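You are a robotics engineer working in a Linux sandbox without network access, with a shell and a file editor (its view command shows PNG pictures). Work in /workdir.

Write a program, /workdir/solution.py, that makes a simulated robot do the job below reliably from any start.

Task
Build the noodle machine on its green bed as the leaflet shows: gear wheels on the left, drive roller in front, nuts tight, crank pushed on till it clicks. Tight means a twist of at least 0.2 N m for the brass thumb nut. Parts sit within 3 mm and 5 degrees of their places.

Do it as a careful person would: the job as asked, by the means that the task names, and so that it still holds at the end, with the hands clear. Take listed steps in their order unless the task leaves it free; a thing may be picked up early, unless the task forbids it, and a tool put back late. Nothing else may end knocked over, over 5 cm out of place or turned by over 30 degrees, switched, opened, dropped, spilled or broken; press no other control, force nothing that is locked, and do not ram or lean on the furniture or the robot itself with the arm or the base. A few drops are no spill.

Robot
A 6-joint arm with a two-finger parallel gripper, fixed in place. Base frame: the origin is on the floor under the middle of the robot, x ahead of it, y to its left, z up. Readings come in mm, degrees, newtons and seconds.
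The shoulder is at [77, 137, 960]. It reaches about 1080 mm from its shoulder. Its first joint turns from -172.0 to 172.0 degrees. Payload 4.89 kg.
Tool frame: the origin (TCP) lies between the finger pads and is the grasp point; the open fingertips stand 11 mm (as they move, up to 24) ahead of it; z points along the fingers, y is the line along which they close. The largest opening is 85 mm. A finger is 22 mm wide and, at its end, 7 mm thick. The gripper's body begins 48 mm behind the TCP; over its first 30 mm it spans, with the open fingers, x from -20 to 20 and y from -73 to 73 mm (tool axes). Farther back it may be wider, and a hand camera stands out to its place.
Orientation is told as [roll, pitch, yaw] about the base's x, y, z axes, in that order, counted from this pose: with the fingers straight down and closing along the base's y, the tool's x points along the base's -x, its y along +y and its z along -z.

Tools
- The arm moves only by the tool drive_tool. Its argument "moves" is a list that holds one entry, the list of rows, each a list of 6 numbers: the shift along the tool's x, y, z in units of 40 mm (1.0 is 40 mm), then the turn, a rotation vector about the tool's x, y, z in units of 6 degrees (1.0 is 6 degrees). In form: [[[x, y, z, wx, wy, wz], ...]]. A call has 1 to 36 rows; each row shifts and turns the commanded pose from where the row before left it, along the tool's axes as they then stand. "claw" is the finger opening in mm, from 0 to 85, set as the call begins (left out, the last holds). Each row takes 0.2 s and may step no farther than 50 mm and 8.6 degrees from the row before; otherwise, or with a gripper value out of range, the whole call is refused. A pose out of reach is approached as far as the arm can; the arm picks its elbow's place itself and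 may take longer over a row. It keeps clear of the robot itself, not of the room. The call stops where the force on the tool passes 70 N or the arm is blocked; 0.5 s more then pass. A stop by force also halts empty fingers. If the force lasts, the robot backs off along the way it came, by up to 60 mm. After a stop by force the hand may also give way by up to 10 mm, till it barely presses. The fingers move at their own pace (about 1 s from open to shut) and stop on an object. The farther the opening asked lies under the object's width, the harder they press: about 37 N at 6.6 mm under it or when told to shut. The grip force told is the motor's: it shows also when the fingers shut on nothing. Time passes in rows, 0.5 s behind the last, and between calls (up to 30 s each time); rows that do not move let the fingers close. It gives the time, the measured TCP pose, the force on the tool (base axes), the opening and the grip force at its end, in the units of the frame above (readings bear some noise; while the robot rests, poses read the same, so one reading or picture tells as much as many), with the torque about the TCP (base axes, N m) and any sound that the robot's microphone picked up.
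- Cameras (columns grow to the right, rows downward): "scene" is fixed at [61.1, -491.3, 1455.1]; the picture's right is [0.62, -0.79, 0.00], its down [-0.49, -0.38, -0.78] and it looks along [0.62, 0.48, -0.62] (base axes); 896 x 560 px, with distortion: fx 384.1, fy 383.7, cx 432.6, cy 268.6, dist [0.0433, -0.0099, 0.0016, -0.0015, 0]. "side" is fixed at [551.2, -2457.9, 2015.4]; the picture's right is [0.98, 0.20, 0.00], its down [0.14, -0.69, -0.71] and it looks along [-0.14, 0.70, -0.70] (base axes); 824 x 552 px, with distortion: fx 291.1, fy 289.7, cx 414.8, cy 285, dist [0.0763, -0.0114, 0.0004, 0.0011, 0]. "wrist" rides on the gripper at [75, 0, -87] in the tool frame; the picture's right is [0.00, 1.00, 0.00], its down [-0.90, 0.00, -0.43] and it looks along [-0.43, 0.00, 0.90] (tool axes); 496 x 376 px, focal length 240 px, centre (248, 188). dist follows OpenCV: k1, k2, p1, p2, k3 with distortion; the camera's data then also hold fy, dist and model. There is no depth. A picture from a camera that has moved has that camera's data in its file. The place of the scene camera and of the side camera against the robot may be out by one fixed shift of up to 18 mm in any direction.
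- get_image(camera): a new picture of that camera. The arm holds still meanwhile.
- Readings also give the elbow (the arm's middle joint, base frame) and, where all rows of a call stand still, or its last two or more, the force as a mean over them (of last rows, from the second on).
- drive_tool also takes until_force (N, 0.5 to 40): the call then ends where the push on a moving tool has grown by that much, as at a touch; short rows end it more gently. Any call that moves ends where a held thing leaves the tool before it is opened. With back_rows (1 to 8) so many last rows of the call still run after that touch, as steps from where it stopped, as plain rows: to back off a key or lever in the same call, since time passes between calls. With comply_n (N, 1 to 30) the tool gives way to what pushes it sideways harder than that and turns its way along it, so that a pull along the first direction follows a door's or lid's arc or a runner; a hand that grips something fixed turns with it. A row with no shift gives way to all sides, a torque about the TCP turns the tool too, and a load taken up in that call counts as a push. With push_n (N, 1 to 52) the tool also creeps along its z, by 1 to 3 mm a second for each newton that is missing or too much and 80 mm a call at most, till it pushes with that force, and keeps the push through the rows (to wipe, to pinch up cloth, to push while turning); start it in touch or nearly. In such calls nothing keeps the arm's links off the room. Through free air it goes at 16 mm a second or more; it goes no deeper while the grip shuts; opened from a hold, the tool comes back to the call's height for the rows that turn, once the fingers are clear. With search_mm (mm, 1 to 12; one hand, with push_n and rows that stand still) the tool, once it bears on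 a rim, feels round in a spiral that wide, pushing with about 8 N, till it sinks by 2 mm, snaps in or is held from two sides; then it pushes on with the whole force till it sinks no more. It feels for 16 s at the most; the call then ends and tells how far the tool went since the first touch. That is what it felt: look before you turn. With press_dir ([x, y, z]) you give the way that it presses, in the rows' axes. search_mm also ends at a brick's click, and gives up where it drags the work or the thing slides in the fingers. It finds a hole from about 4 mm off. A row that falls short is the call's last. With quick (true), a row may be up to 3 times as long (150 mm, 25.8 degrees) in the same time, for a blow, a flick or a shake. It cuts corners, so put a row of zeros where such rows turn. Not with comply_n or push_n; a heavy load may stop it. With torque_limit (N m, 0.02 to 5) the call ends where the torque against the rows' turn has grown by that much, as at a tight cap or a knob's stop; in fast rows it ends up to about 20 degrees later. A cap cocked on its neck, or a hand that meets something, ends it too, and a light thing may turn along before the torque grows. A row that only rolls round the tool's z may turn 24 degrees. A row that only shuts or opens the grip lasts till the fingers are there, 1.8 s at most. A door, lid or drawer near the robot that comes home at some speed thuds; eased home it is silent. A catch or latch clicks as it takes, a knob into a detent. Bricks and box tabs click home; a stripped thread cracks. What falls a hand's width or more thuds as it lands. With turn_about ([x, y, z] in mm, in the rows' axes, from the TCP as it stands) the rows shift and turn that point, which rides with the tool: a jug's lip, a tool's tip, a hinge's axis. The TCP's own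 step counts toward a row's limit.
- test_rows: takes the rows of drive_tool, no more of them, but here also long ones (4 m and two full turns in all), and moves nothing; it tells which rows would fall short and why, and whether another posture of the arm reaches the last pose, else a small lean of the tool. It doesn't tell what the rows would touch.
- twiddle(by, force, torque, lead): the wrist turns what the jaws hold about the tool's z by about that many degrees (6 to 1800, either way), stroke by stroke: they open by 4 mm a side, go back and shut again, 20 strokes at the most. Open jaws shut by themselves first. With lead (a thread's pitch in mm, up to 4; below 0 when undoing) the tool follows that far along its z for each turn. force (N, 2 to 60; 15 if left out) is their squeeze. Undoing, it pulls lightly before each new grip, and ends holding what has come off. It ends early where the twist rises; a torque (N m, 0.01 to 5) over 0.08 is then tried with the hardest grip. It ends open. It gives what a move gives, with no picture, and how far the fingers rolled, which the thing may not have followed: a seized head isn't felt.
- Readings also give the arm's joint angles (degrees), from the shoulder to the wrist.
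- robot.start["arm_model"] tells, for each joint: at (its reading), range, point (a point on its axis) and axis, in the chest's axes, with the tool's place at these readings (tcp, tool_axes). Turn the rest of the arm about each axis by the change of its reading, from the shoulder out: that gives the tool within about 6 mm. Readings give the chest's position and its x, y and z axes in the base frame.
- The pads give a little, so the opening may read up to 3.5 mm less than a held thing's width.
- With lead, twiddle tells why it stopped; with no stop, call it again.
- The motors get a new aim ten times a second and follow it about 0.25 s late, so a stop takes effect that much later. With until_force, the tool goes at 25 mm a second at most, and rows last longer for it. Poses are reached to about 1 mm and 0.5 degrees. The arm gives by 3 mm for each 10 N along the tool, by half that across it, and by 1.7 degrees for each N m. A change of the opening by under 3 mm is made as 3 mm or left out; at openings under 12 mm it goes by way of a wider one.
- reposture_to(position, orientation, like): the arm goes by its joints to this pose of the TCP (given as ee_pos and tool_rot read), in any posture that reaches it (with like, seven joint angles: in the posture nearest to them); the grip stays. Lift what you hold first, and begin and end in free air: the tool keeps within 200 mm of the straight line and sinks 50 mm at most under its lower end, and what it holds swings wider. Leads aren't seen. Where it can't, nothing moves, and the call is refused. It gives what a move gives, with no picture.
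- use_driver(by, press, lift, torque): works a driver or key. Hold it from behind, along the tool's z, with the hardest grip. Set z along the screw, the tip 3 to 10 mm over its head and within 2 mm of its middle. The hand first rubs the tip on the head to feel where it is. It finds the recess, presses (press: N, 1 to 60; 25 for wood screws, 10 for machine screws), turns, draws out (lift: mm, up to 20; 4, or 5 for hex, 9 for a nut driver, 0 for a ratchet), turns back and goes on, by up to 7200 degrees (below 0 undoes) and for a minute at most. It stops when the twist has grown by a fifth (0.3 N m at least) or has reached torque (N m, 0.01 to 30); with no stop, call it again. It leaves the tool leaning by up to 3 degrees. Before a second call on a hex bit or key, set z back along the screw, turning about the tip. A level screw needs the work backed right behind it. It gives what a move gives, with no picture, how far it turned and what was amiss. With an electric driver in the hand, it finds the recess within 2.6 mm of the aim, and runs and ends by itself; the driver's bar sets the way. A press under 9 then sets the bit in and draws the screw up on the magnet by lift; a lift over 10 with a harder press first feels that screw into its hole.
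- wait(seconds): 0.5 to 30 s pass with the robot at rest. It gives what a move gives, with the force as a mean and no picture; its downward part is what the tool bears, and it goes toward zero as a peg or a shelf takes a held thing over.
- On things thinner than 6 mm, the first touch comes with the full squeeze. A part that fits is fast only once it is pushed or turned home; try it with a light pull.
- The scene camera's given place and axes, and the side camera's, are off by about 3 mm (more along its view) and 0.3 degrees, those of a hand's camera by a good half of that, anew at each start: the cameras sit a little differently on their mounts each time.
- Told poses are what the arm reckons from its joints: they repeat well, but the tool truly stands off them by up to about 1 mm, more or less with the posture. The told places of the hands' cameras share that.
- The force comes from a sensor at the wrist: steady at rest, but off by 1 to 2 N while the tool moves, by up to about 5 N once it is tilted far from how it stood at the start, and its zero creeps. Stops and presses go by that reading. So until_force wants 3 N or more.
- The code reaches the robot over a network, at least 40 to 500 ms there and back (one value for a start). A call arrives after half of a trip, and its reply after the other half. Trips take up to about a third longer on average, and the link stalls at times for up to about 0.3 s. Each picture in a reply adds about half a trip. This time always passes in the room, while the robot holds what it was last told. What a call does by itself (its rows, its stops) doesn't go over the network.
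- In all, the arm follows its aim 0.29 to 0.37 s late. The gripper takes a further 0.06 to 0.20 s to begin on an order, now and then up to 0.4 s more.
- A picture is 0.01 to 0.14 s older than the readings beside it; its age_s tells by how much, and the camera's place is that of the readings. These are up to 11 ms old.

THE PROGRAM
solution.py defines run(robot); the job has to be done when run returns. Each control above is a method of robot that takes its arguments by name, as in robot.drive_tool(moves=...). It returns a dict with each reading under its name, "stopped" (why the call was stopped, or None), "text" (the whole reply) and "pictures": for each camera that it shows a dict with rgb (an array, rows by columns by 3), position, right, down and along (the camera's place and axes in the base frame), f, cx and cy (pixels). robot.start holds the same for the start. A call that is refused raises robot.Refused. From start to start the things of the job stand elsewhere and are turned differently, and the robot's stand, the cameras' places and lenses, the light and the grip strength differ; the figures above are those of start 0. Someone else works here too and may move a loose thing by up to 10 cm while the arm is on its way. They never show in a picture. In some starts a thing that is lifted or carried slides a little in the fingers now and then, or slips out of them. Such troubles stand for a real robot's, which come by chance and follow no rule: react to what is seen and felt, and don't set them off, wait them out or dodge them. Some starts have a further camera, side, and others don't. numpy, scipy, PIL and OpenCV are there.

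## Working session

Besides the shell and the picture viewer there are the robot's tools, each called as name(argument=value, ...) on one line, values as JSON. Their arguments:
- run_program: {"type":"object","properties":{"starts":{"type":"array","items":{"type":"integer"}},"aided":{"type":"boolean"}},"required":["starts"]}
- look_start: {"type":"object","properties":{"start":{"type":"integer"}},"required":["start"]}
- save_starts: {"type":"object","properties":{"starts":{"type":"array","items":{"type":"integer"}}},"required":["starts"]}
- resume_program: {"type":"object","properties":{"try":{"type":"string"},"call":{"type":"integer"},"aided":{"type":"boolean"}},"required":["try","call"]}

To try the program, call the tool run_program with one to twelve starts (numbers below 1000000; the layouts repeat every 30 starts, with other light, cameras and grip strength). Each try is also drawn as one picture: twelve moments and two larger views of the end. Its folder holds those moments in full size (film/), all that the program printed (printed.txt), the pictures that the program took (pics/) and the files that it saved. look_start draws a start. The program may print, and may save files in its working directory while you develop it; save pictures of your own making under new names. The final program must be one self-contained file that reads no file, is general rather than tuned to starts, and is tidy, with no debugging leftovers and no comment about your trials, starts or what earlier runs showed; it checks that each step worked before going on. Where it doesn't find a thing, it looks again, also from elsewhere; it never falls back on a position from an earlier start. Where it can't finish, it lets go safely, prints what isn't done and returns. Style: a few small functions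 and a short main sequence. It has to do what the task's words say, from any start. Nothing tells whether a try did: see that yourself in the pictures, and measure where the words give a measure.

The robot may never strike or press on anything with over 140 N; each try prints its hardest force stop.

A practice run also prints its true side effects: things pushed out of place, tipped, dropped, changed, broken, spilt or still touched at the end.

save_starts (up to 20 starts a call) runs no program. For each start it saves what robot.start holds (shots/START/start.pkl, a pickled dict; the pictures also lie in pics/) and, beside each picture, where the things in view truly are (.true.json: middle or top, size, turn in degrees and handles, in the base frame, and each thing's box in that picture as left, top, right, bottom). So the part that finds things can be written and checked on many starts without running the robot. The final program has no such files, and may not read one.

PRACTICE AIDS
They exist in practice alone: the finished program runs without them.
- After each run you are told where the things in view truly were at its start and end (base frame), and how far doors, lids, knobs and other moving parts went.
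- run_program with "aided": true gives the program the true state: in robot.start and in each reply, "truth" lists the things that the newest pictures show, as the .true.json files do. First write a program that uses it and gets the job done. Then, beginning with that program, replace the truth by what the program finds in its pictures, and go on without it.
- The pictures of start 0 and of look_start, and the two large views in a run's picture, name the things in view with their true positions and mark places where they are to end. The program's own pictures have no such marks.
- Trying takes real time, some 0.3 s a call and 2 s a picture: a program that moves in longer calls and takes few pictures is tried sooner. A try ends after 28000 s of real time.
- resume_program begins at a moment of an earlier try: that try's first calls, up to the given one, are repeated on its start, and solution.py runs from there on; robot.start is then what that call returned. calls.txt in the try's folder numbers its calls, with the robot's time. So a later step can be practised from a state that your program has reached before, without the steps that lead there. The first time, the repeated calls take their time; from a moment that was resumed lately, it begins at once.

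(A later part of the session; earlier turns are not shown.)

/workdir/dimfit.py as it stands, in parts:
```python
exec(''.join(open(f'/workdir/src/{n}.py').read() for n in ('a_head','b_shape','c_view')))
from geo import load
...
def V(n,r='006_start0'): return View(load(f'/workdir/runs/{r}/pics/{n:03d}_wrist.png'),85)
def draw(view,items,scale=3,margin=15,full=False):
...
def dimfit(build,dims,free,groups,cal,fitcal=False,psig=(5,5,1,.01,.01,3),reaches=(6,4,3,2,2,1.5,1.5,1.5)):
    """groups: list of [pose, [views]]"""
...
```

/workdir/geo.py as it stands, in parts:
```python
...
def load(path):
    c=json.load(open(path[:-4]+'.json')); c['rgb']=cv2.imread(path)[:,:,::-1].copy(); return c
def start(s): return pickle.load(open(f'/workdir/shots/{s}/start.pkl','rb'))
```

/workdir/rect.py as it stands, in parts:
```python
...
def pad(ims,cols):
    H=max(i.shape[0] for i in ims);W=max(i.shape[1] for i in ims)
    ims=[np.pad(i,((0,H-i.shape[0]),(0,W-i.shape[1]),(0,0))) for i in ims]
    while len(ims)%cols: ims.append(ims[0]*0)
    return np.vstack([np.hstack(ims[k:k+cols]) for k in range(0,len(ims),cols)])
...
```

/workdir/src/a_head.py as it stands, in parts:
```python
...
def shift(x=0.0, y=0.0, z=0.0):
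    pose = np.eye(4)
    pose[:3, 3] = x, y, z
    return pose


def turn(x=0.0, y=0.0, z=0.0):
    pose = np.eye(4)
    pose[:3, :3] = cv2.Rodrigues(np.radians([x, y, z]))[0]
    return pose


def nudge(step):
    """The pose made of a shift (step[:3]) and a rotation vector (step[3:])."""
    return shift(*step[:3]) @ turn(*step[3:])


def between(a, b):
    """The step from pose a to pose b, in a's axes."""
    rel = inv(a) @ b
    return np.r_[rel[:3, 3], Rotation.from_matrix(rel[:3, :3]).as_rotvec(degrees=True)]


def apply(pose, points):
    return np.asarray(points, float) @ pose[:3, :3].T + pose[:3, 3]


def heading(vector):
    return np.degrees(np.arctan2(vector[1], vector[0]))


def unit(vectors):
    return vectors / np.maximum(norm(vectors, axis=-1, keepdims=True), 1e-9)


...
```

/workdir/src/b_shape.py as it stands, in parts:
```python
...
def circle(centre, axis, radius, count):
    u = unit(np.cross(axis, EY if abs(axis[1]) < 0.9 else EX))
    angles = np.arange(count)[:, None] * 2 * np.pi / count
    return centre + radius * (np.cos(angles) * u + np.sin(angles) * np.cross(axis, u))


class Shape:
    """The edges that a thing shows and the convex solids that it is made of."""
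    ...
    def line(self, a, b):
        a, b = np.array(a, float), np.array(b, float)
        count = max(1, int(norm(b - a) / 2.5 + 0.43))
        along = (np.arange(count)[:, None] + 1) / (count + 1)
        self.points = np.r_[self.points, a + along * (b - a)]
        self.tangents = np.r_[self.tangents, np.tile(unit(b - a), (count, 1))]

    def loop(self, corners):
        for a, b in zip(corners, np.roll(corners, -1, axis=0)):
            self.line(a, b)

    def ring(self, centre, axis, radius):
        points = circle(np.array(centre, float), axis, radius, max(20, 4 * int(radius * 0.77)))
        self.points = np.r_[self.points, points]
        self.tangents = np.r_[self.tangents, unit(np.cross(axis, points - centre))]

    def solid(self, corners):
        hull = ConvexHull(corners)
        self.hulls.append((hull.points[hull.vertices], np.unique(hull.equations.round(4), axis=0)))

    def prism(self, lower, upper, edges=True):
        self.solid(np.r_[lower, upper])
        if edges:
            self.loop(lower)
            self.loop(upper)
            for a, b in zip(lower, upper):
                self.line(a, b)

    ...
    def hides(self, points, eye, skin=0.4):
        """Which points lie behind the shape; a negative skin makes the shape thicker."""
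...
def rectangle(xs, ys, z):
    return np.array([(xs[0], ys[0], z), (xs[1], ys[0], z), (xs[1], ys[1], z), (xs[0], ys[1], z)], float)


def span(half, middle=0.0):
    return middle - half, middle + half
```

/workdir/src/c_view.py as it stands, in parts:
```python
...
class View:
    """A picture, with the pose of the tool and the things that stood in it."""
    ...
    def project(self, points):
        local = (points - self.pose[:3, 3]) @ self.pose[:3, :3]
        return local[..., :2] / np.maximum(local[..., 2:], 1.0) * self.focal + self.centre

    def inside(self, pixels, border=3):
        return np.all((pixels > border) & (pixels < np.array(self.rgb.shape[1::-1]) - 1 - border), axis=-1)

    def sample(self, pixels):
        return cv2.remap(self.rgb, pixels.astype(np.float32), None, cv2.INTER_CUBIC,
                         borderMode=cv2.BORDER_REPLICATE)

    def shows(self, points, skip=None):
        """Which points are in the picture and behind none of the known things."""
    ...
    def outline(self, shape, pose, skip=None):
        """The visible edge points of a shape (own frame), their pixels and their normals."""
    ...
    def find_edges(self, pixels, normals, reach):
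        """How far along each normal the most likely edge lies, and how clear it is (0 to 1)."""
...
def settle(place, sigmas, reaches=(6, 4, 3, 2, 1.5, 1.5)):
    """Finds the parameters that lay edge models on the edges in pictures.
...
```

```bash
cd /workdir; cat > d3.py <<'EOF'
from dimfit import *
import pickle,inspect
def D(f): return {k:v.default for k,v in inspect.signature(f).parameters.items()}
def tool(p,r):
    T=np.eye(4); T[:3,:3]=Rotation.from_euler('xyz',r,degrees=True).as_matrix(); T[:3,3]=p; return T@DOWN
cal=[0.13,-1.16,1.07,0.14,-0.05,-0.08]
m=nudge([75.1,0.85,-86.8,-19.9,-19.98,88.35]); print(np.round(m@nudge(cal),3))
ims=[]
for n,w in zip((53,37,39,42),(84.8,60.3,40.3,30.4)):
    v=V(n,'007_start0'); T=v.told@inv(m)
    tip0=9+np.sqrt(57.15**2-(37.6-(85-w)/2)**2)-43
    def fing(tip=tip0,y=w/2,t=6.4,dy=0,X=10,X2=-11,up=30):
        s=Shape()
        for i in (-1,1):
            s.line((X,dy+i*y,tip),(X,dy+i*(y+t),tip)); s.line((X,dy+i*(y+t),tip),(X,dy+i*(y+t),tip-8))
            s.line((X,dy+i*y,tip),(X2,dy+i*y,tip)); s.line((X2,dy+i*y,tip),(X2,dy+i*y,tip-up))
            s.line((X,dy+i*y,tip),(X,dy+i*y,tip-up))
        return s
    print(w,round(tip0,2))
    out,_=dimfit(fing,D(fing),['tip','t','dy','X','X2'],[[T,[v]]],cal,psig=[1e-4]*6)
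    ims.append(draw(v,[out[0][1:]],3,25))
cv2.imwrite('v/a.png',pad(ims,2)[:420])
EOF
python3 d3.py | grep -v pose
```

```text
[[ 1.0000e-03 -9.0400e-01 -4.2700e-01  7.5688e+01]
 [ 1.0000e+00  2.0000e-03 -2.0000e-03  9.7800e-01]
 [ 2.0000e-03 -4.2700e-01  9.0400e-01 -8.5335e+01]
 [ 0.0000e+00  0.0000e+00  0.0000e+00  1.0000e+00]]
84.8 9.13
fing inl 0.64 rms 0.12 tip=11.04(0.17) t=8.01(0.22) dy=0.67(0.04) X=8.91(0.18) X2=-10.62(0.11)
60.3 17.27
fing inl 0.61 rms 0.13 tip=18.77(0.31) t=7.53(0.17) dy=0.66(0.05) X=8.99(0.23) X2=-10.63(0.18)
40.3 21.08
fing inl 0.66 rms 0.14 tip=21.79(0.39) t=7.11(0.16) dy=0.66(0.04) X=9.42(0.27) X2=-10.38(0.24)
30.4 22.21
fing inl 0.86 rms 0.17 tip=22.48(0.49) t=6.82(0.15) dy=0.68(0.04) X=9.65(0.31) X2=-10.38(0.32)
```

```bash
cd /workdir; cat > src/b2_parts.py <<'EOF'

# ---------------------------------------------------------------- the kit

TABLE = 740.0
POST_X, POST_Y, POST_TOP = 66.0, 46.0, 125.0
CORNERS = list(itertools.product((-1, 1), repeat=2))


def bed_shape():
    shape = Shape()
    shape.box(span(100), span(82), (-10, -0.4))
    for i, j in CORNERS:
        x, y = i * POST_X, j * POST_Y
        shape.rod((x, y, 0), (x, y, POST_TOP - 1.5), 3.8, rims=())
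        shape.ring((x, y, POST_TOP), EZ, 3.0)
        shape.ring((i * 89, j * 70, 5.2), EZ, 5.25)
    return shape


def leaflet_shape():
    shape = Shape()
    face = np.array([(-210, 0, 16), (210, 0, 16), (210, 148.5, 273), (-210, 148.5, 273)])
    shape.loop(face)
    shape.solid(np.r_[face, face + (0, 5, -3)])
    shape.solid(np.r_[rectangle(span(130), (10, 150), 0), rectangle(span(130), (120, 150), 200)])
    return shape


def slotted_shape(height, slots):
    """A cheek or bearing block; slots lists the middle and half width of each slot."""
    shape, floor = Shape(), height - 11
    shape.box(span(59.8), span(9.85), (0, floor), edges=False)
    shape.loop(rectangle(span(59.8), span(9.85), 0))
    xs = [-59.8] + [x for middle, half in slots for x in span(half, middle)] + [59.8]
    for a, b in zip(xs[::2], xs[1::2]):
        shape.box((a, b), span(9.85), (floor - 1, height), edges=False)
    for y in span(9.85):
        profile = [(x, y, z) for x, zs in zip(xs, itertools.cycle([(floor, height), (height, floor)])) for z in zs]
        profile[0], profile[-1] = (-59.8, y, 0), (59.8, y, 0)
        for a, b in zip(profile, profile[1:]):
            shape.line(a, b)
    for side in (-1, 1):
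        shape.line((side * 59.8, -9.85, height), (side * 59.8, 9.85, height))
        for z in (0, height):
            shape.ring((side * POST_Y, 0, z), EZ, 4.55)
    return shape


def bar_shape():
    shape = Shape()
    shape.box(span(59.8), span(9.85), (0, 13.7))
    shape.rod((0, 0, 14), (0, 0, 23), 4, rims=())
    shape.ring((0, 0, 25), EZ, 2.5)
    for x, z in itertools.product(span(POST_Y), (0, 13.7)):
        shape.ring((x, 0, z), EZ, 4.55)
    return shape


def nut_shape():
    shape = Shape()
    shape.rod((0, 0, 0), (0, 0, 16), 12.75)
    for z in (0, 16):
        shape.ring((0, 0, z), EZ, 3.9)
    return shape


def pan_shape():
    shape = Shape()
    shape.box(span(48), span(64), (0, 2), edges=False)
    floor, rim = rectangle(span(48), span(64.2), 2), rectangle(span(53.6), span(69.2), 21.6)
    for a, b in zip(range(4), (1, 2, 3, 0)):
        along = 8 * unit(rim[b] - rim[a])
        shape.line(rim[a] + along, rim[b] - along)
        shape.line(floor[a] + along, floor[b] - along)
        wall = np.array([floor[a], floor[b], rim[a], rim[b]])
        shape.solid(np.r_[wall, wall + np.cross(EZ, along) / 8 + (0, 0, 0.1)])
    return shape


def roller_shape(radius, shaft_end):
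    shape = Shape()
    shape.rod((-54.5, 0, 0), (54.5, 0, 0), radius)
    shape.rod((54.5, 0, 0), (shaft_end, 0, 0), 5, rims=(1,))
    shape.rod((-78.5, 0, 0), (-54.5, 0, 0), 5, rims=())
    shape.rod((-88.5, 0, 0), (-78.5, 0, 0), radius + 1.5)
    return shape


def comb_shape():
    shape = Shape()
    shape.box(span(75.8), span(2.95), (0, 10.5))
    shape.box(span(53.5), span(2), (-18.5, 1), edges=False)
    return shape


def hopper_shape():
    shape = Shape()
    foot, rim = rectangle(span(53.8), span(11.8), 0), rectangle(span(53.8), span(27.5), 39.8)
    shape.prism(foot, rim)
    shape.loop(rectangle(span(50.8), span(24.5), 39.8))
    for side in (-1, 1):
        shape.box(span(11.5, side * 65.3), span(11.9), (0, 4))
        shape.ring((side * POST_X, 0, 4), EZ, 4.45)
    return shape


def crank_shape():
    """The bore opens at the origin and runs along x; the arm points along y."""
    shape = Shape()
    shape.rod((0, 0, 0), (25.8, 0, 0), 10.8)
    shape.ring((0, 0, 0), EX, 5.1)
    shape.box((18.2, 25.8), (9, 69.5), span(5.5))
    shape.rod((32, 64.3, 0), (66, 64.3, 0), 10.5, rims=())
    shape.rod((66, 64.3, 0), (72.2, 64.3, 0), 7, rims=(1,), sides=False)
    return shape


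def fingertip(width):
    """How far the fingertips stand ahead of the TCP."""
    return 24 - 13 * (min(max(width, 0), 85) / 85) ** 2.6


def jaws_shape(width):
    shape, half, tip = Shape(), max(width, 0) / 2, fingertip(width)
    knuckle = -62 - 25 * (width / 85) ** 2
    sections = [(11, [(half, tip), (half + 7, tip), (half + 7, tip - 38), (half, tip - 38)]),
                (8, [(half + 7, tip - 8), (half + 13, tip - 20), (half + 13, tip - 38), (half + 7, tip - 38)]),
                (19, [(half + 1, tip - 38), (half + 14, tip - 38), (half + 32, tip - 48),
                      (64 + width / 9, knuckle + 4), (64 + width / 9, knuckle - 10), (30, -95), (6, -77)])]
    for side, (depth, corners) in itertools.product((-1, 1), sections):
        shape.solid([(x, side * y, z) for x in span(depth) for y, z in corners])
    shape.box(span(18), span(30), (-90, -48), edges=False)
    return shape


def pads_shape():
    """The clear edges of the wide open fingers, by which the camera's mount is checked."""
    shape = Shape()
    for y in span(42.55):
        shape.line((10, y, 11), (-10, y, 11))
        shape.line((-10, y, 11), (-10, y, -19))
        shape.line((9.6, y, 11), (9.6, y * 1.17, 11))
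    return shape


def wrist_shape():
    shape = Shape()
    shape.rod((0, 0, -190), (0, 0, -85), 42)
    shape.box((-57, -37), span(22), (-128, -78))
    shape.box((62, 100), span(15), (-118, -80))
    shape.box((37, 70), span(6), (-130, -100))
    return shape

EOF
cat > dev.py <<'EOF'
import glob,os,pickle,json,sys,time
for _f in sorted(glob.glob('/workdir/src/*.py')): exec(compile(open(_f).read(),_f,'exec'))
from geo import load
from rect import pad
def draw(view,items,scale=3,margin=15,full=False,rad=14):
    im=cv2.resize((255*(view.rgb[:,:,::-1].clip(0,255)/255)**0.75).astype(np.uint8),None,fx=scale,fy=scale,interpolation=cv2.INTER_CUBIC)
    allp=[]
    for shape,pose in items:
        p,px,n=view.outline(shape,pose,pose); o,c=view.find_edges(px,n,1.5); allp.append(px)
        for q,oo,cc in zip(px,o,c):
            cv2.circle(im,tuple(int(v) for v in ((q+0.5)*scale*16-8)),rad,(0,255,0) if cc>0.4 and abs(oo)<0.8 else (0,0,255),-1,cv2.LINE_AA,4)
    if not full and sum(map(len,allp)):
        a=np.vstack(allp); lo=np.maximum(a.min(0)-margin,0)*scale; hi=(a.max(0)+margin)*scale
        im=im[int(lo[1]):int(hi[1]),int(lo[0]):int(hi[0])]
    return np.ascontiguousarray(im[::-1,::-1])
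def truth(s):
    T={}
    for c in ['scene','wrist','side']:
        try: t=json.load(open(f'/workdir/shots/{s%30}/pics/000_{c}.true.json'))
        except: continue
        for x in t['things']: T[(x['name'],tuple(x['centre']))]=x
    return list(T.values())
np.set_printoptions(suppress=True,precision=2,linewidth=160)
EOF
cat > d5.py <<'EOF'
from dev import *
MOUNT=nudge([75.3,0,-87,-19.95,-19.98,88.36])
C={}
ims=[]
for s in list(range(32))+[60,61]:
    d=pickle.load(open(f'shots/{s}/start.pkl','rb')); v=View(d['pictures']['wrist'],d['width'])
    v.things=[(jaws_shape(85),v.told@inv(MOUNT))]
    T=truth(s); 
    cen=np.mean([t['centre'] for t in T],0)
    g=np.stack(np.meshgrid(np.arange(-200,200,8),np.arange(-200,200,8),[0]),-1).reshape(-1,3)+[cen[0],cen[1],740]
    g=g[v.shows(g)]
    if len(g)<300: continue
    col=v.sample(v.project(g)[None])[0]; 
    L=np.log(col.clip(1)+4); ch=np.c_[L[:,0]-L[:,1],L[:,2]-L[:,1]]
    ok=(norm(ch,axis=1)<0.22)&(col.mean(1)>60)
    w=np.median(col[ok],0)
    C.setdefault('table',[]).append([np.log(w[0]/w[1]),np.log(w[2]/w[1]),np.log(w.mean()/150)])
    for t in T:
        P=shift(*t['centre'][:2],t['foot_top_z'][1])@turn(z=t['yaw']); n=t['name']
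        pts={'side cheek':[(-38,5,0),(38,-5,0),(0,0,0),(55,0,0),(-55,0,0)],'bearing block':[(-32,0,0),(32,0,0),(0,0,0)],'top bar':[(-25,0,-11),(25,0,-11)],'flour pan':[(0,0,-20),(20,30,-20),(-20,-30,-20)],'noodle comb':[(0,0,0),(30,0,0),(-30,0,0)],'brass thumb nut':[(8,0,0),(-8,0,0),(0,8,0),(0,-8,0)],'dough hopper':[(0,0,0),(30,0,0),(-30,0,0)]}.get(n,[(a,b,-15) for a in(-6,0,6) for b in (-30,0,30)])
        p=apply(P,pts)
        if not v.shows(p).all(): continue
        c=np.median(v.sample(v.project(p)[None])[0],0); L=np.log((c.clip(1)+4)/(w+4))
        C.setdefault(n,[]).append([L[0]-L[1],L[2]-L[1],L.mean()])
    if s in (3,9,15,16,17,18): ims.append(v.rgb[::-1,::-1,::-1].astype(np.uint8))
for n,c in C.items(): print(f'{n:22}',len(c),*np.percentile(c,[3,50,97],axis=0).T)
cv2.imwrite('v/a.png',pad(ims,3))
EOF
python3 d5.py
```

```text
table                  34 [-0.09 -0.03  0.04] [-0.08 -0.01  0.05] [-0.24 -0.08  0.13]
flour pan              28 [-0.01  0.02  0.05] [-0.02 -0.    0.07] [-0.04  0.43  0.61]
side cheek             41 [0.41 0.72 1.02] [-0.1  -0.03  0.01] [-0.68 -0.35  0.01]
bearing block          42 [0.03 0.06 0.09] [-0.14 -0.12 -0.02] [0.28 0.38 0.49]
top bar                42 [-0.01  0.02  0.05] [0.   0.02 0.04] [-0.94 -0.57 -0.16]
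noodle comb            32 [-0.43 -0.29 -0.09] [0.17 0.38 0.47] [-0.64 -0.29 -0.01]
grooved roller         30 [0.17 0.24 0.35] [-1.02 -0.73 -0.54] [-1.11 -0.69 -0.23]
long drive roller      13 [-0.    0.04  0.1 ] [-0.07  0.    0.02] [-0.6  -0.23  0.22]
short smooth roller    15 [-0.02  0.01  0.1 ] [-0.04 -0.01  0.04] [-0.57 -0.12  0.41]
dough hopper           10 [0.01 0.02 0.06] [-0.04 -0.02  0.01] [-0.77 -0.5  -0.3 ]
brass thumb nut        37 [0.03 0.18 0.22] [-0.64 -0.57  0.01] [-0.58  0.05  0.41]
```

View /workdir/v/a.png

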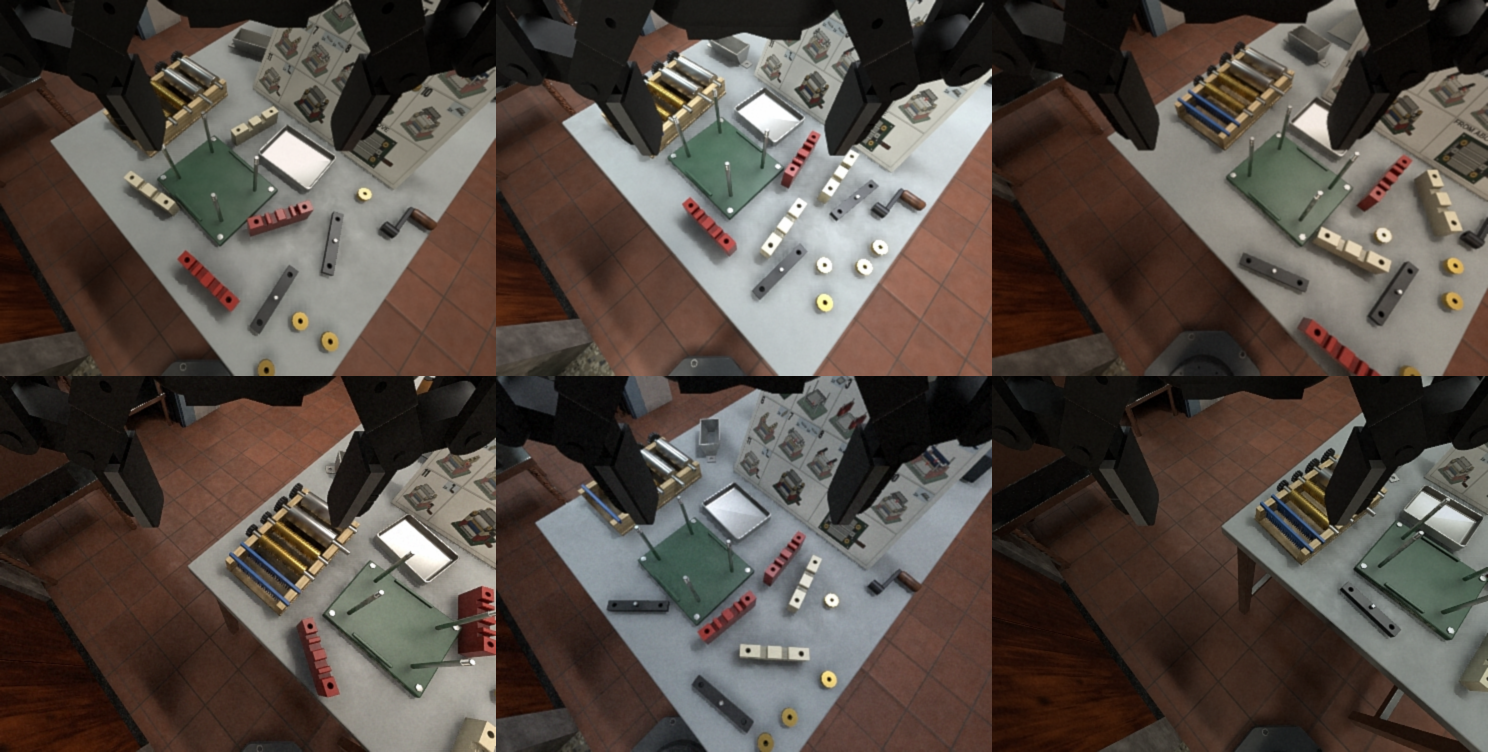

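```bash
cd /workdir; cat >> src/b2_parts.py <<'EOF'

class Kind:
    """A sort of part: its shape, its colour, and the ways that it can lie.

    The spots are points that show its colour. The colour is a range of log(red / green),
    log(blue / green) and log brightness, against the table's. The first of the rests is the way
    that it lies in the kit. After a turn about z by period it looks the same (0: any turn).
    """

    def __init__(self, name, count, shape, spots, colour, rests, period=180):
        self.name, self.count, self.shape, self.period = name, count, shape, period
        self.spots, self.colour, self.rests = np.array(spots, float), np.array(colour).T, rests


def row_of(half, z, y=0.0, x=0.0):
    return [(x + along, y, z) for along in np.linspace(-half, half, 8)]


def block_rests(height, *more):
    return [shift(), shift(z=10) @ turn(x=90), shift(z=height) @ turn(x=180), *more]


def roller_kind(name, count, radius, shaft_end, colour):
    return Kind(name, count, roller_shape(radius, shaft_end), row_of(45, 0), colour,
                [shift(z=40), shift(z=radius + 1)], 360)


STEEL = [(-0.06, 0.14), (-0.14, 0.1), (-1.6, 0.8)]
BED = Kind("green bed", 1, bed_shape(), row_of(80, 0, -60) + row_of(80, 0, 60),
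           [(-0.9, -0.08), (-0.5, -0.03), (-1.8, 0.1)], [shift(z=12)])
LEAFLET = Kind("leaflet", 1, leaflet_shape(), row_of(195, 22, 3) + row_of(195, 268, 146),
               [(0.0, 0.25), (-0.3, -0.02), (-1.2, 0.6)], [shift()], 360)
PAN = Kind("flour pan", 1, pan_shape(), row_of(35, 2, -30) + row_of(35, 2, 30), STEEL, [shift()])
CHEEK = Kind("side cheek", 2, slotted_shape(55, [(-31, 3.6), (-13.5, 5.5), (13.5, 5.5), (31, 3.6)]),
             row_of(52, 42), [(0.25, 1.8), (-0.3, 0.15), (-2.0, 0.3)], block_rests(55))
GROOVED = roller_kind("grooved roller", 2, 12.5, 78.5, [(0.08, 0.6), (-1.5, -0.3), (-1.8, 0.5)])
COMB = Kind("noodle comb", 2, comb_shape(), row_of(65, 9), [(-1.0, -0.06), (0.14, 1.0), (-1.8, 0.3)],
            [shift(z=37.3), shift(z=3) @ turn(x=90)])
BLOCK = Kind("bearing block", 2, slotted_shape(40, [(-18.5, 5.5), (18.5, 5.5)]),
             row_of(36, 30), [(0.0, 0.2), (-0.4, -0.04), (-1.0, 0.7)], block_rests(40))
SMOOTH = roller_kind("short smooth roller", 1, 17.5, 78.5, STEEL)
DRIVE = roller_kind("long drive roller", 1, 17.5, 95.5, STEEL)
BAR = Kind("top bar", 2, bar_shape(), row_of(36, 12), [(-0.1, 0.12), (-0.1, 0.14), (-3.0, -0.1)],
           block_rests(14)[:2])
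NUT = Kind("brass thumb nut", 4, nut_shape(), circle(np.array([0, 0, 16]), EZ, 8.5, 8),
           [(0.0, 0.5), (-1.5, 0.0), (-1.8, 0.8)], [shift()], 0)
HOPPER = Kind("dough hopper", 1, hopper_shape(), row_of(40, 30), STEEL, [shift()])
CRANK = Kind("crank", 1, crank_shape(), row_of(14, 0, 64.3, 49), [(0.15, 1.0), (-0.8, -0.05), (-2.0, 0.3)],
             [shift(z=11), shift(z=11) @ turn(x=180)], 360)
KIT = [PAN, CHEEK, GROOVED, COMB, BLOCK, SMOOTH, DRIVE, BAR, NUT, HOPPER, CRANK]

EOF
cat > src/d_search.py <<'EOF'

# ---------------------------------------------------------------- finding things

CELL, BINS = 2.5, 12
UPRIGHT = (8, 8, 0.5, 0.01, 0.01, 6)


def table_colour(views):
    """The colour of the table's top: the most common grey in the pictures."""
    colours = np.vstack([view.rgb[:240:4, ::4].reshape(-1, 3) for view in views]).clip(min=0) + 4
    tint = np.log(colours[:, ::2] / colours[:, 1:2])
    return np.median(colours[(norm(tint, axis=1) < 0.2) & (colours[:, 1] > 70)], axis=0)


def likeness(colours, white, kind):
    """How well colours suit a kind of part, from 0 to 1."""
    logs = np.log((colours.clip(min=0) + 4) / white)
    traits = np.stack([logs[..., 0] - logs[..., 1], logs[..., 2] - logs[..., 1], logs.mean(axis=-1)], axis=-1)
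    beyond = np.maximum(kind.colour[0] - traits, traits - kind.colour[1]).clip(min=0) / (0.05, 0.05, 0.2)
    return np.exp(-(beyond ** 2).sum(axis=-1)).astype(np.float32)


class Plan:
    """A picture as it looks laid on level planes, on a square grid round a centre."""

    def __init__(self, view, centre, radius):
        self.view, self.levels = view, {}
        ticks = np.arange(-radius - 130, radius + 131, CELL)
        self.grid = np.stack(np.meshgrid(ticks + centre[0], ticks + centre[1]), axis=-1)
        self.rim = int(130 / CELL)

    def level(self, z):
        """The colours at height z, and for each direction how much they look like an edge."""
        z = 4 * round(z / 4)
        if z not in self.levels:
            pixels = self.view.project(np.dstack([self.grid, np.full(self.grid.shape[:2], z)]))
            colours = self.view.sample(pixels) * self.view.inside(pixels)[..., None]
            dx, dy = (cv2.Sobel(colours, cv2.CV_32F, *order) / 8 for order in ((1, 0), (0, 1)))
            xx, xy, yy = (dx * dx).mean(axis=2), (dx * dy).mean(axis=2), (dy * dy).mean(axis=2)
            edges = []
            for angle in np.arange(BINS) * np.pi / BINS:
                c, s = float(np.cos(angle)), float(np.sin(angle))
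                across = xx * s * s - 2 * xy * s * c + yy * c * c
                edge = across / (4 * (xx + yy) - 3 * across + 16)
                edge = (edge + cv2.dilate(edge, np.ones((3, 3)))) / 2
                edges.append(edge - 0.6 * cv2.blur(edge, (11, 11)))
            self.levels[z] = colours, edges
        return self.levels[z]

    def shifted(self, image, offset):
        x, y = np.rint(offset[:2] / CELL).astype(int).clip(-self.rim, self.rim) + self.rim
        size = len(image) - 2 * self.rim
        return image[y:y + size, x:x + size]

    def sweep(self, kind, rest, white, count):
        """The poses at which the top edges and the colour of a kind of part fit best."""
        points, tangents = top_edges(kind.shape, rest)
        spots = apply(rest, kind.spots)
        suits = likeness(self.level(spots[:, 2].mean())[0], white, kind)
        period = kind.period if rest[2, 2] > 0.9 else 360
        yaws = np.arange(0, period or 1, 200 / np.ptp(points[:, :2], axis=0).max() * 2)
        best = np.zeros(self.shifted(suits, np.zeros(2)).shape, np.float32)
        best_yaw = best.copy()
        for yaw in yaws:
            bins = np.rint((heading(tangents.T) + yaw) * BINS / 180).astype(int) % BINS
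            score = sum(self.shifted(self.level(p[2])[1][k], p) for p, k in zip(apply(turn(z=yaw), points), bins))
            score *= sum(self.shifted(suits, p) for p in apply(turn(z=yaw), spots)) / len(spots) / len(points)
            best_yaw[score > best] = yaw
            best = np.maximum(best, score)
        rows, columns = np.nonzero((best == cv2.dilate(best, np.ones((7, 7)))) & (best > 0.1))
        order = np.argsort(-best[rows, columns])[:count]
        return [shift(*self.grid[r + self.rim, c + self.rim]) @ turn(z=best_yaw[r, c]) @ rest
                for r, c in zip(rows[order], columns[order])]


def top_edges(shape, rest):
    """Some sixty points of the level edges that show from anywhere above a thing at rest."""
    back = inv(rest)
    points, tangents = shape.edges(apply(back, (0.1, 0.1, 1e5)))
    tangents = tangents @ rest[:3, :3].T
    keep = np.abs(tangents[:, 2]) < 0.5
    for i, j in CORNERS:
        keep &= ~shape.hides(points, apply(back, (2e4 * i, 2e4 * j, 1e5)), 1.0)
    every = np.flatnonzero(keep)[::max(1, keep.sum() // 60)]
    return apply(rest, points[every]), tangents[every]


def level_move(pose, step):
    """The pose after a step that is given in the base's axes, about the thing's own origin."""
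    return shift(*pose[:3, 3]) @ nudge(step) @ shift(*-pose[:3, 3]) @ pose


def fit(views, kind, pose, white, sigmas=UPRIGHT, reaches=(4, 3, 2, 1.5)):
    """The pose near a guess that fits the pictures best, and how sure that is, from 0 to 1."""
    views = [view for view in views if view.shows(apply(pose, kind.spots)).mean() > 0.3]
    if not views:
        return pose, 0.0
    step, share, count = settle(lambda step: [(view, kind.shape, level_move(pose, step)) for view in views],
                                sigmas, reaches)
    pose = level_move(pose, step)
    spots = apply(pose, kind.spots)
    colours = np.vstack([view.sample(view.project(spots)[None])[0][view.shows(spots)] for view in views])
    suits = min(1.0, 1.4 * likeness(colours, white, kind).sum() / max(len(colours), 1))
    return pose, share * suits * min(1.0, count / (0.3 * len(kind.shape.edges(1e3 * EZ)[0])))


def search(plans, kind, white, rests, count=3):
    """Likely places of a kind of part, the surest first."""
    views = [plan.view for plan in plans]
    guesses = []
    for plan, rest in itertools.product(plans, rests):
        for guess in plan.sweep(kind, shift(z=TABLE) @ rest, white, count):
            if all(norm(between(guess, other) / (1, 1, 1, 1, 1, 2)) > 5 for other in guesses):
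                guesses.append(guess)
    return sorted((fit(views, kind, guess, white) for guess in guesses), key=lambda found: -found[1])

EOF
cat > d6.py <<'EOF'
from dev import *
MOUNT=nudge([75.3,0,-87,-19.95,-19.98,88.36])
ims=[]; R={}
for s in range(0,30,2):
    d=pickle.load(open(f'shots/{s}/start.pkl','rb')); v=View(d['pictures']['wrist'],d['width'])
    v.things=[(jaws_shape(85),v.told@inv(MOUNT))]
    T=truth(s); white=table_colour([v]); t0=time.time()
    plan=Plan(v,np.mean([t['centre'] for t in T],0),380); items=[]
    for k in [BED]+KIT:
        F=search([plan],k,white,k.rests[:1],k.count+2)
        tr=[np.array(t['centre']) for t in T if t['name']==k.name]
        good=[q for p,q in F if tr and min(norm(p[:2,3]-c[:2]) for c in tr)<9]
        bad=[q for p,q in F if tr and min(norm(p[:2,3]-c[:2]) for c in tr)>=9]
        vis=sum(v.shows(c+np.array([[0,0,0],[50,0,0],[-50,0,0],[0,50,0],[0,-50,0.]])).all() for c in tr)
        r=R.setdefault(k.name,[[],[],0]); r[0]+=good; r[1]+=bad; r[2]+=vis
        if not tr and F: r[0].append(F[0][1]); r[1]+=[q for p,q in F[1:]]
        items+=[(k.shape,p) for p,q in F[:k.count] if q>0.45]
    if s in (0,2,14,16): ims.append(draw(v,items,1.7,full=True,rad=8))
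    if s==0: print(time.time()-t0)
for n,(g,b,vis) in R.items(): print(f'{n:20} vis {vis} found {len(g)}',np.sort(g)[:8],'false',np.sort(b)[::-1][:5])
cv2.imwrite('v/a.png',pad(ims,2))
EOF
time python3 d6.py
```

```text
Traceback (most recent call last):
  File "/workdir/d6.py", line 1, in <module>
    from dev import *
  File "/workdir/dev.py", line 2, in <module>
    for _f in sorted(glob.glob('/workdir/src/*.py')): exec(compile(open(_f).read(),_f,'exec'))
                                                      ~~~~^^^^^^^^^^^^^^^^^^^^^^^^^^^^^^^^^^^^
  File "/workdir/src/b2_parts.py", line 182, in <module>
    BED = Kind("green bed", 1, bed_shape(), row_of(80, 0, -60) + row_of(80, 0, 60),
                               ~~~~~~~~~^^
  File "/workdir/src/b2_parts.py", line 10, in bed_shape
    shape = Shape()
            ^^^^^
NameError: name 'Shape' is not defined

real	0m0.391s
user	0m0.572s
sys	0m0.024s
```

```bash
cd /workdir; mv src/b_shape.py src/b1_shape.py; sed -i "s/'b_shape'/'b1_shape'/" dimfit.py; time python3 d6.py
```

```text
4.305846929550171
green bed            vis 0 found 15 [0.21 0.23 0.71 0.71 0.71 0.78 0.79 0.79] false [0.5  0.49 0.45 0.42 0.42]
flour pan            vis 12 found 16 [0.46 0.47 0.48 0.48 0.49 0.51 0.51 0.54] false [0.9  0.79 0.73 0.7  0.61]
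side cheek           vis 17 found 19 [0.46 0.76 0.79 0.8  0.81 0.81 0.81 0.83] false [0.58 0.57 0.49 0.46 0.45]
grooved roller       vis 11 found 16 [0.37 0.47 0.47 0.49 0.49 0.5  0.51 0.52] false [0.63 0.59 0.56 0.55 0.54]
noodle comb          vis 16 found 19 [0.   0.   0.67 0.68 0.69 0.7  0.72 0.73] false [0.69 0.63 0.53 0.48 0.46]
bearing block        vis 17 found 17 [0.77 0.78 0.78 0.78 0.8  0.81 0.82 0.82] false [0.7  0.64 0.61 0.6  0.6 ]
short smooth roller  vis 5 found 3 [0.   0.64 0.76] false [0.72 0.7  0.7  0.59 0.49]
long drive roller    vis 4 found 4 [0.59 0.67 0.71 0.77] false [0.74 0.71 0.61 0.47 0.47]
top bar              vis 11 found 15 [0.7  0.75 0.81 0.87 0.88 0.88 0.89 0.89] false [0.6  0.57 0.56 0.55 0.55]
brass thumb nut      vis 11 found 14 [0.73 0.76 0.77 0.78 0.8  0.8  0.8  0.8 ] false [0.97 0.88 0.86 0.86 0.84]
dough hopper         vis 0 found 3 [0.   0.64 0.7 ] false [0.65 0.63 0.58 0.54 0.5 ]
crank                vis 0 found 15 [0.26 0.41 0.52 0.52 0.55 0.59 0.59 0.65] false [0.58 0.57 0.56 0.54 0.52]/workdir/src/b1_shape.py:63: RuntimeWarning: divide by zero encountered in scalar divide
  near = min(radius / norm(across), 1.0)

real	1m1.958s
user	1m2.021s
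sys	0m0.614s
```

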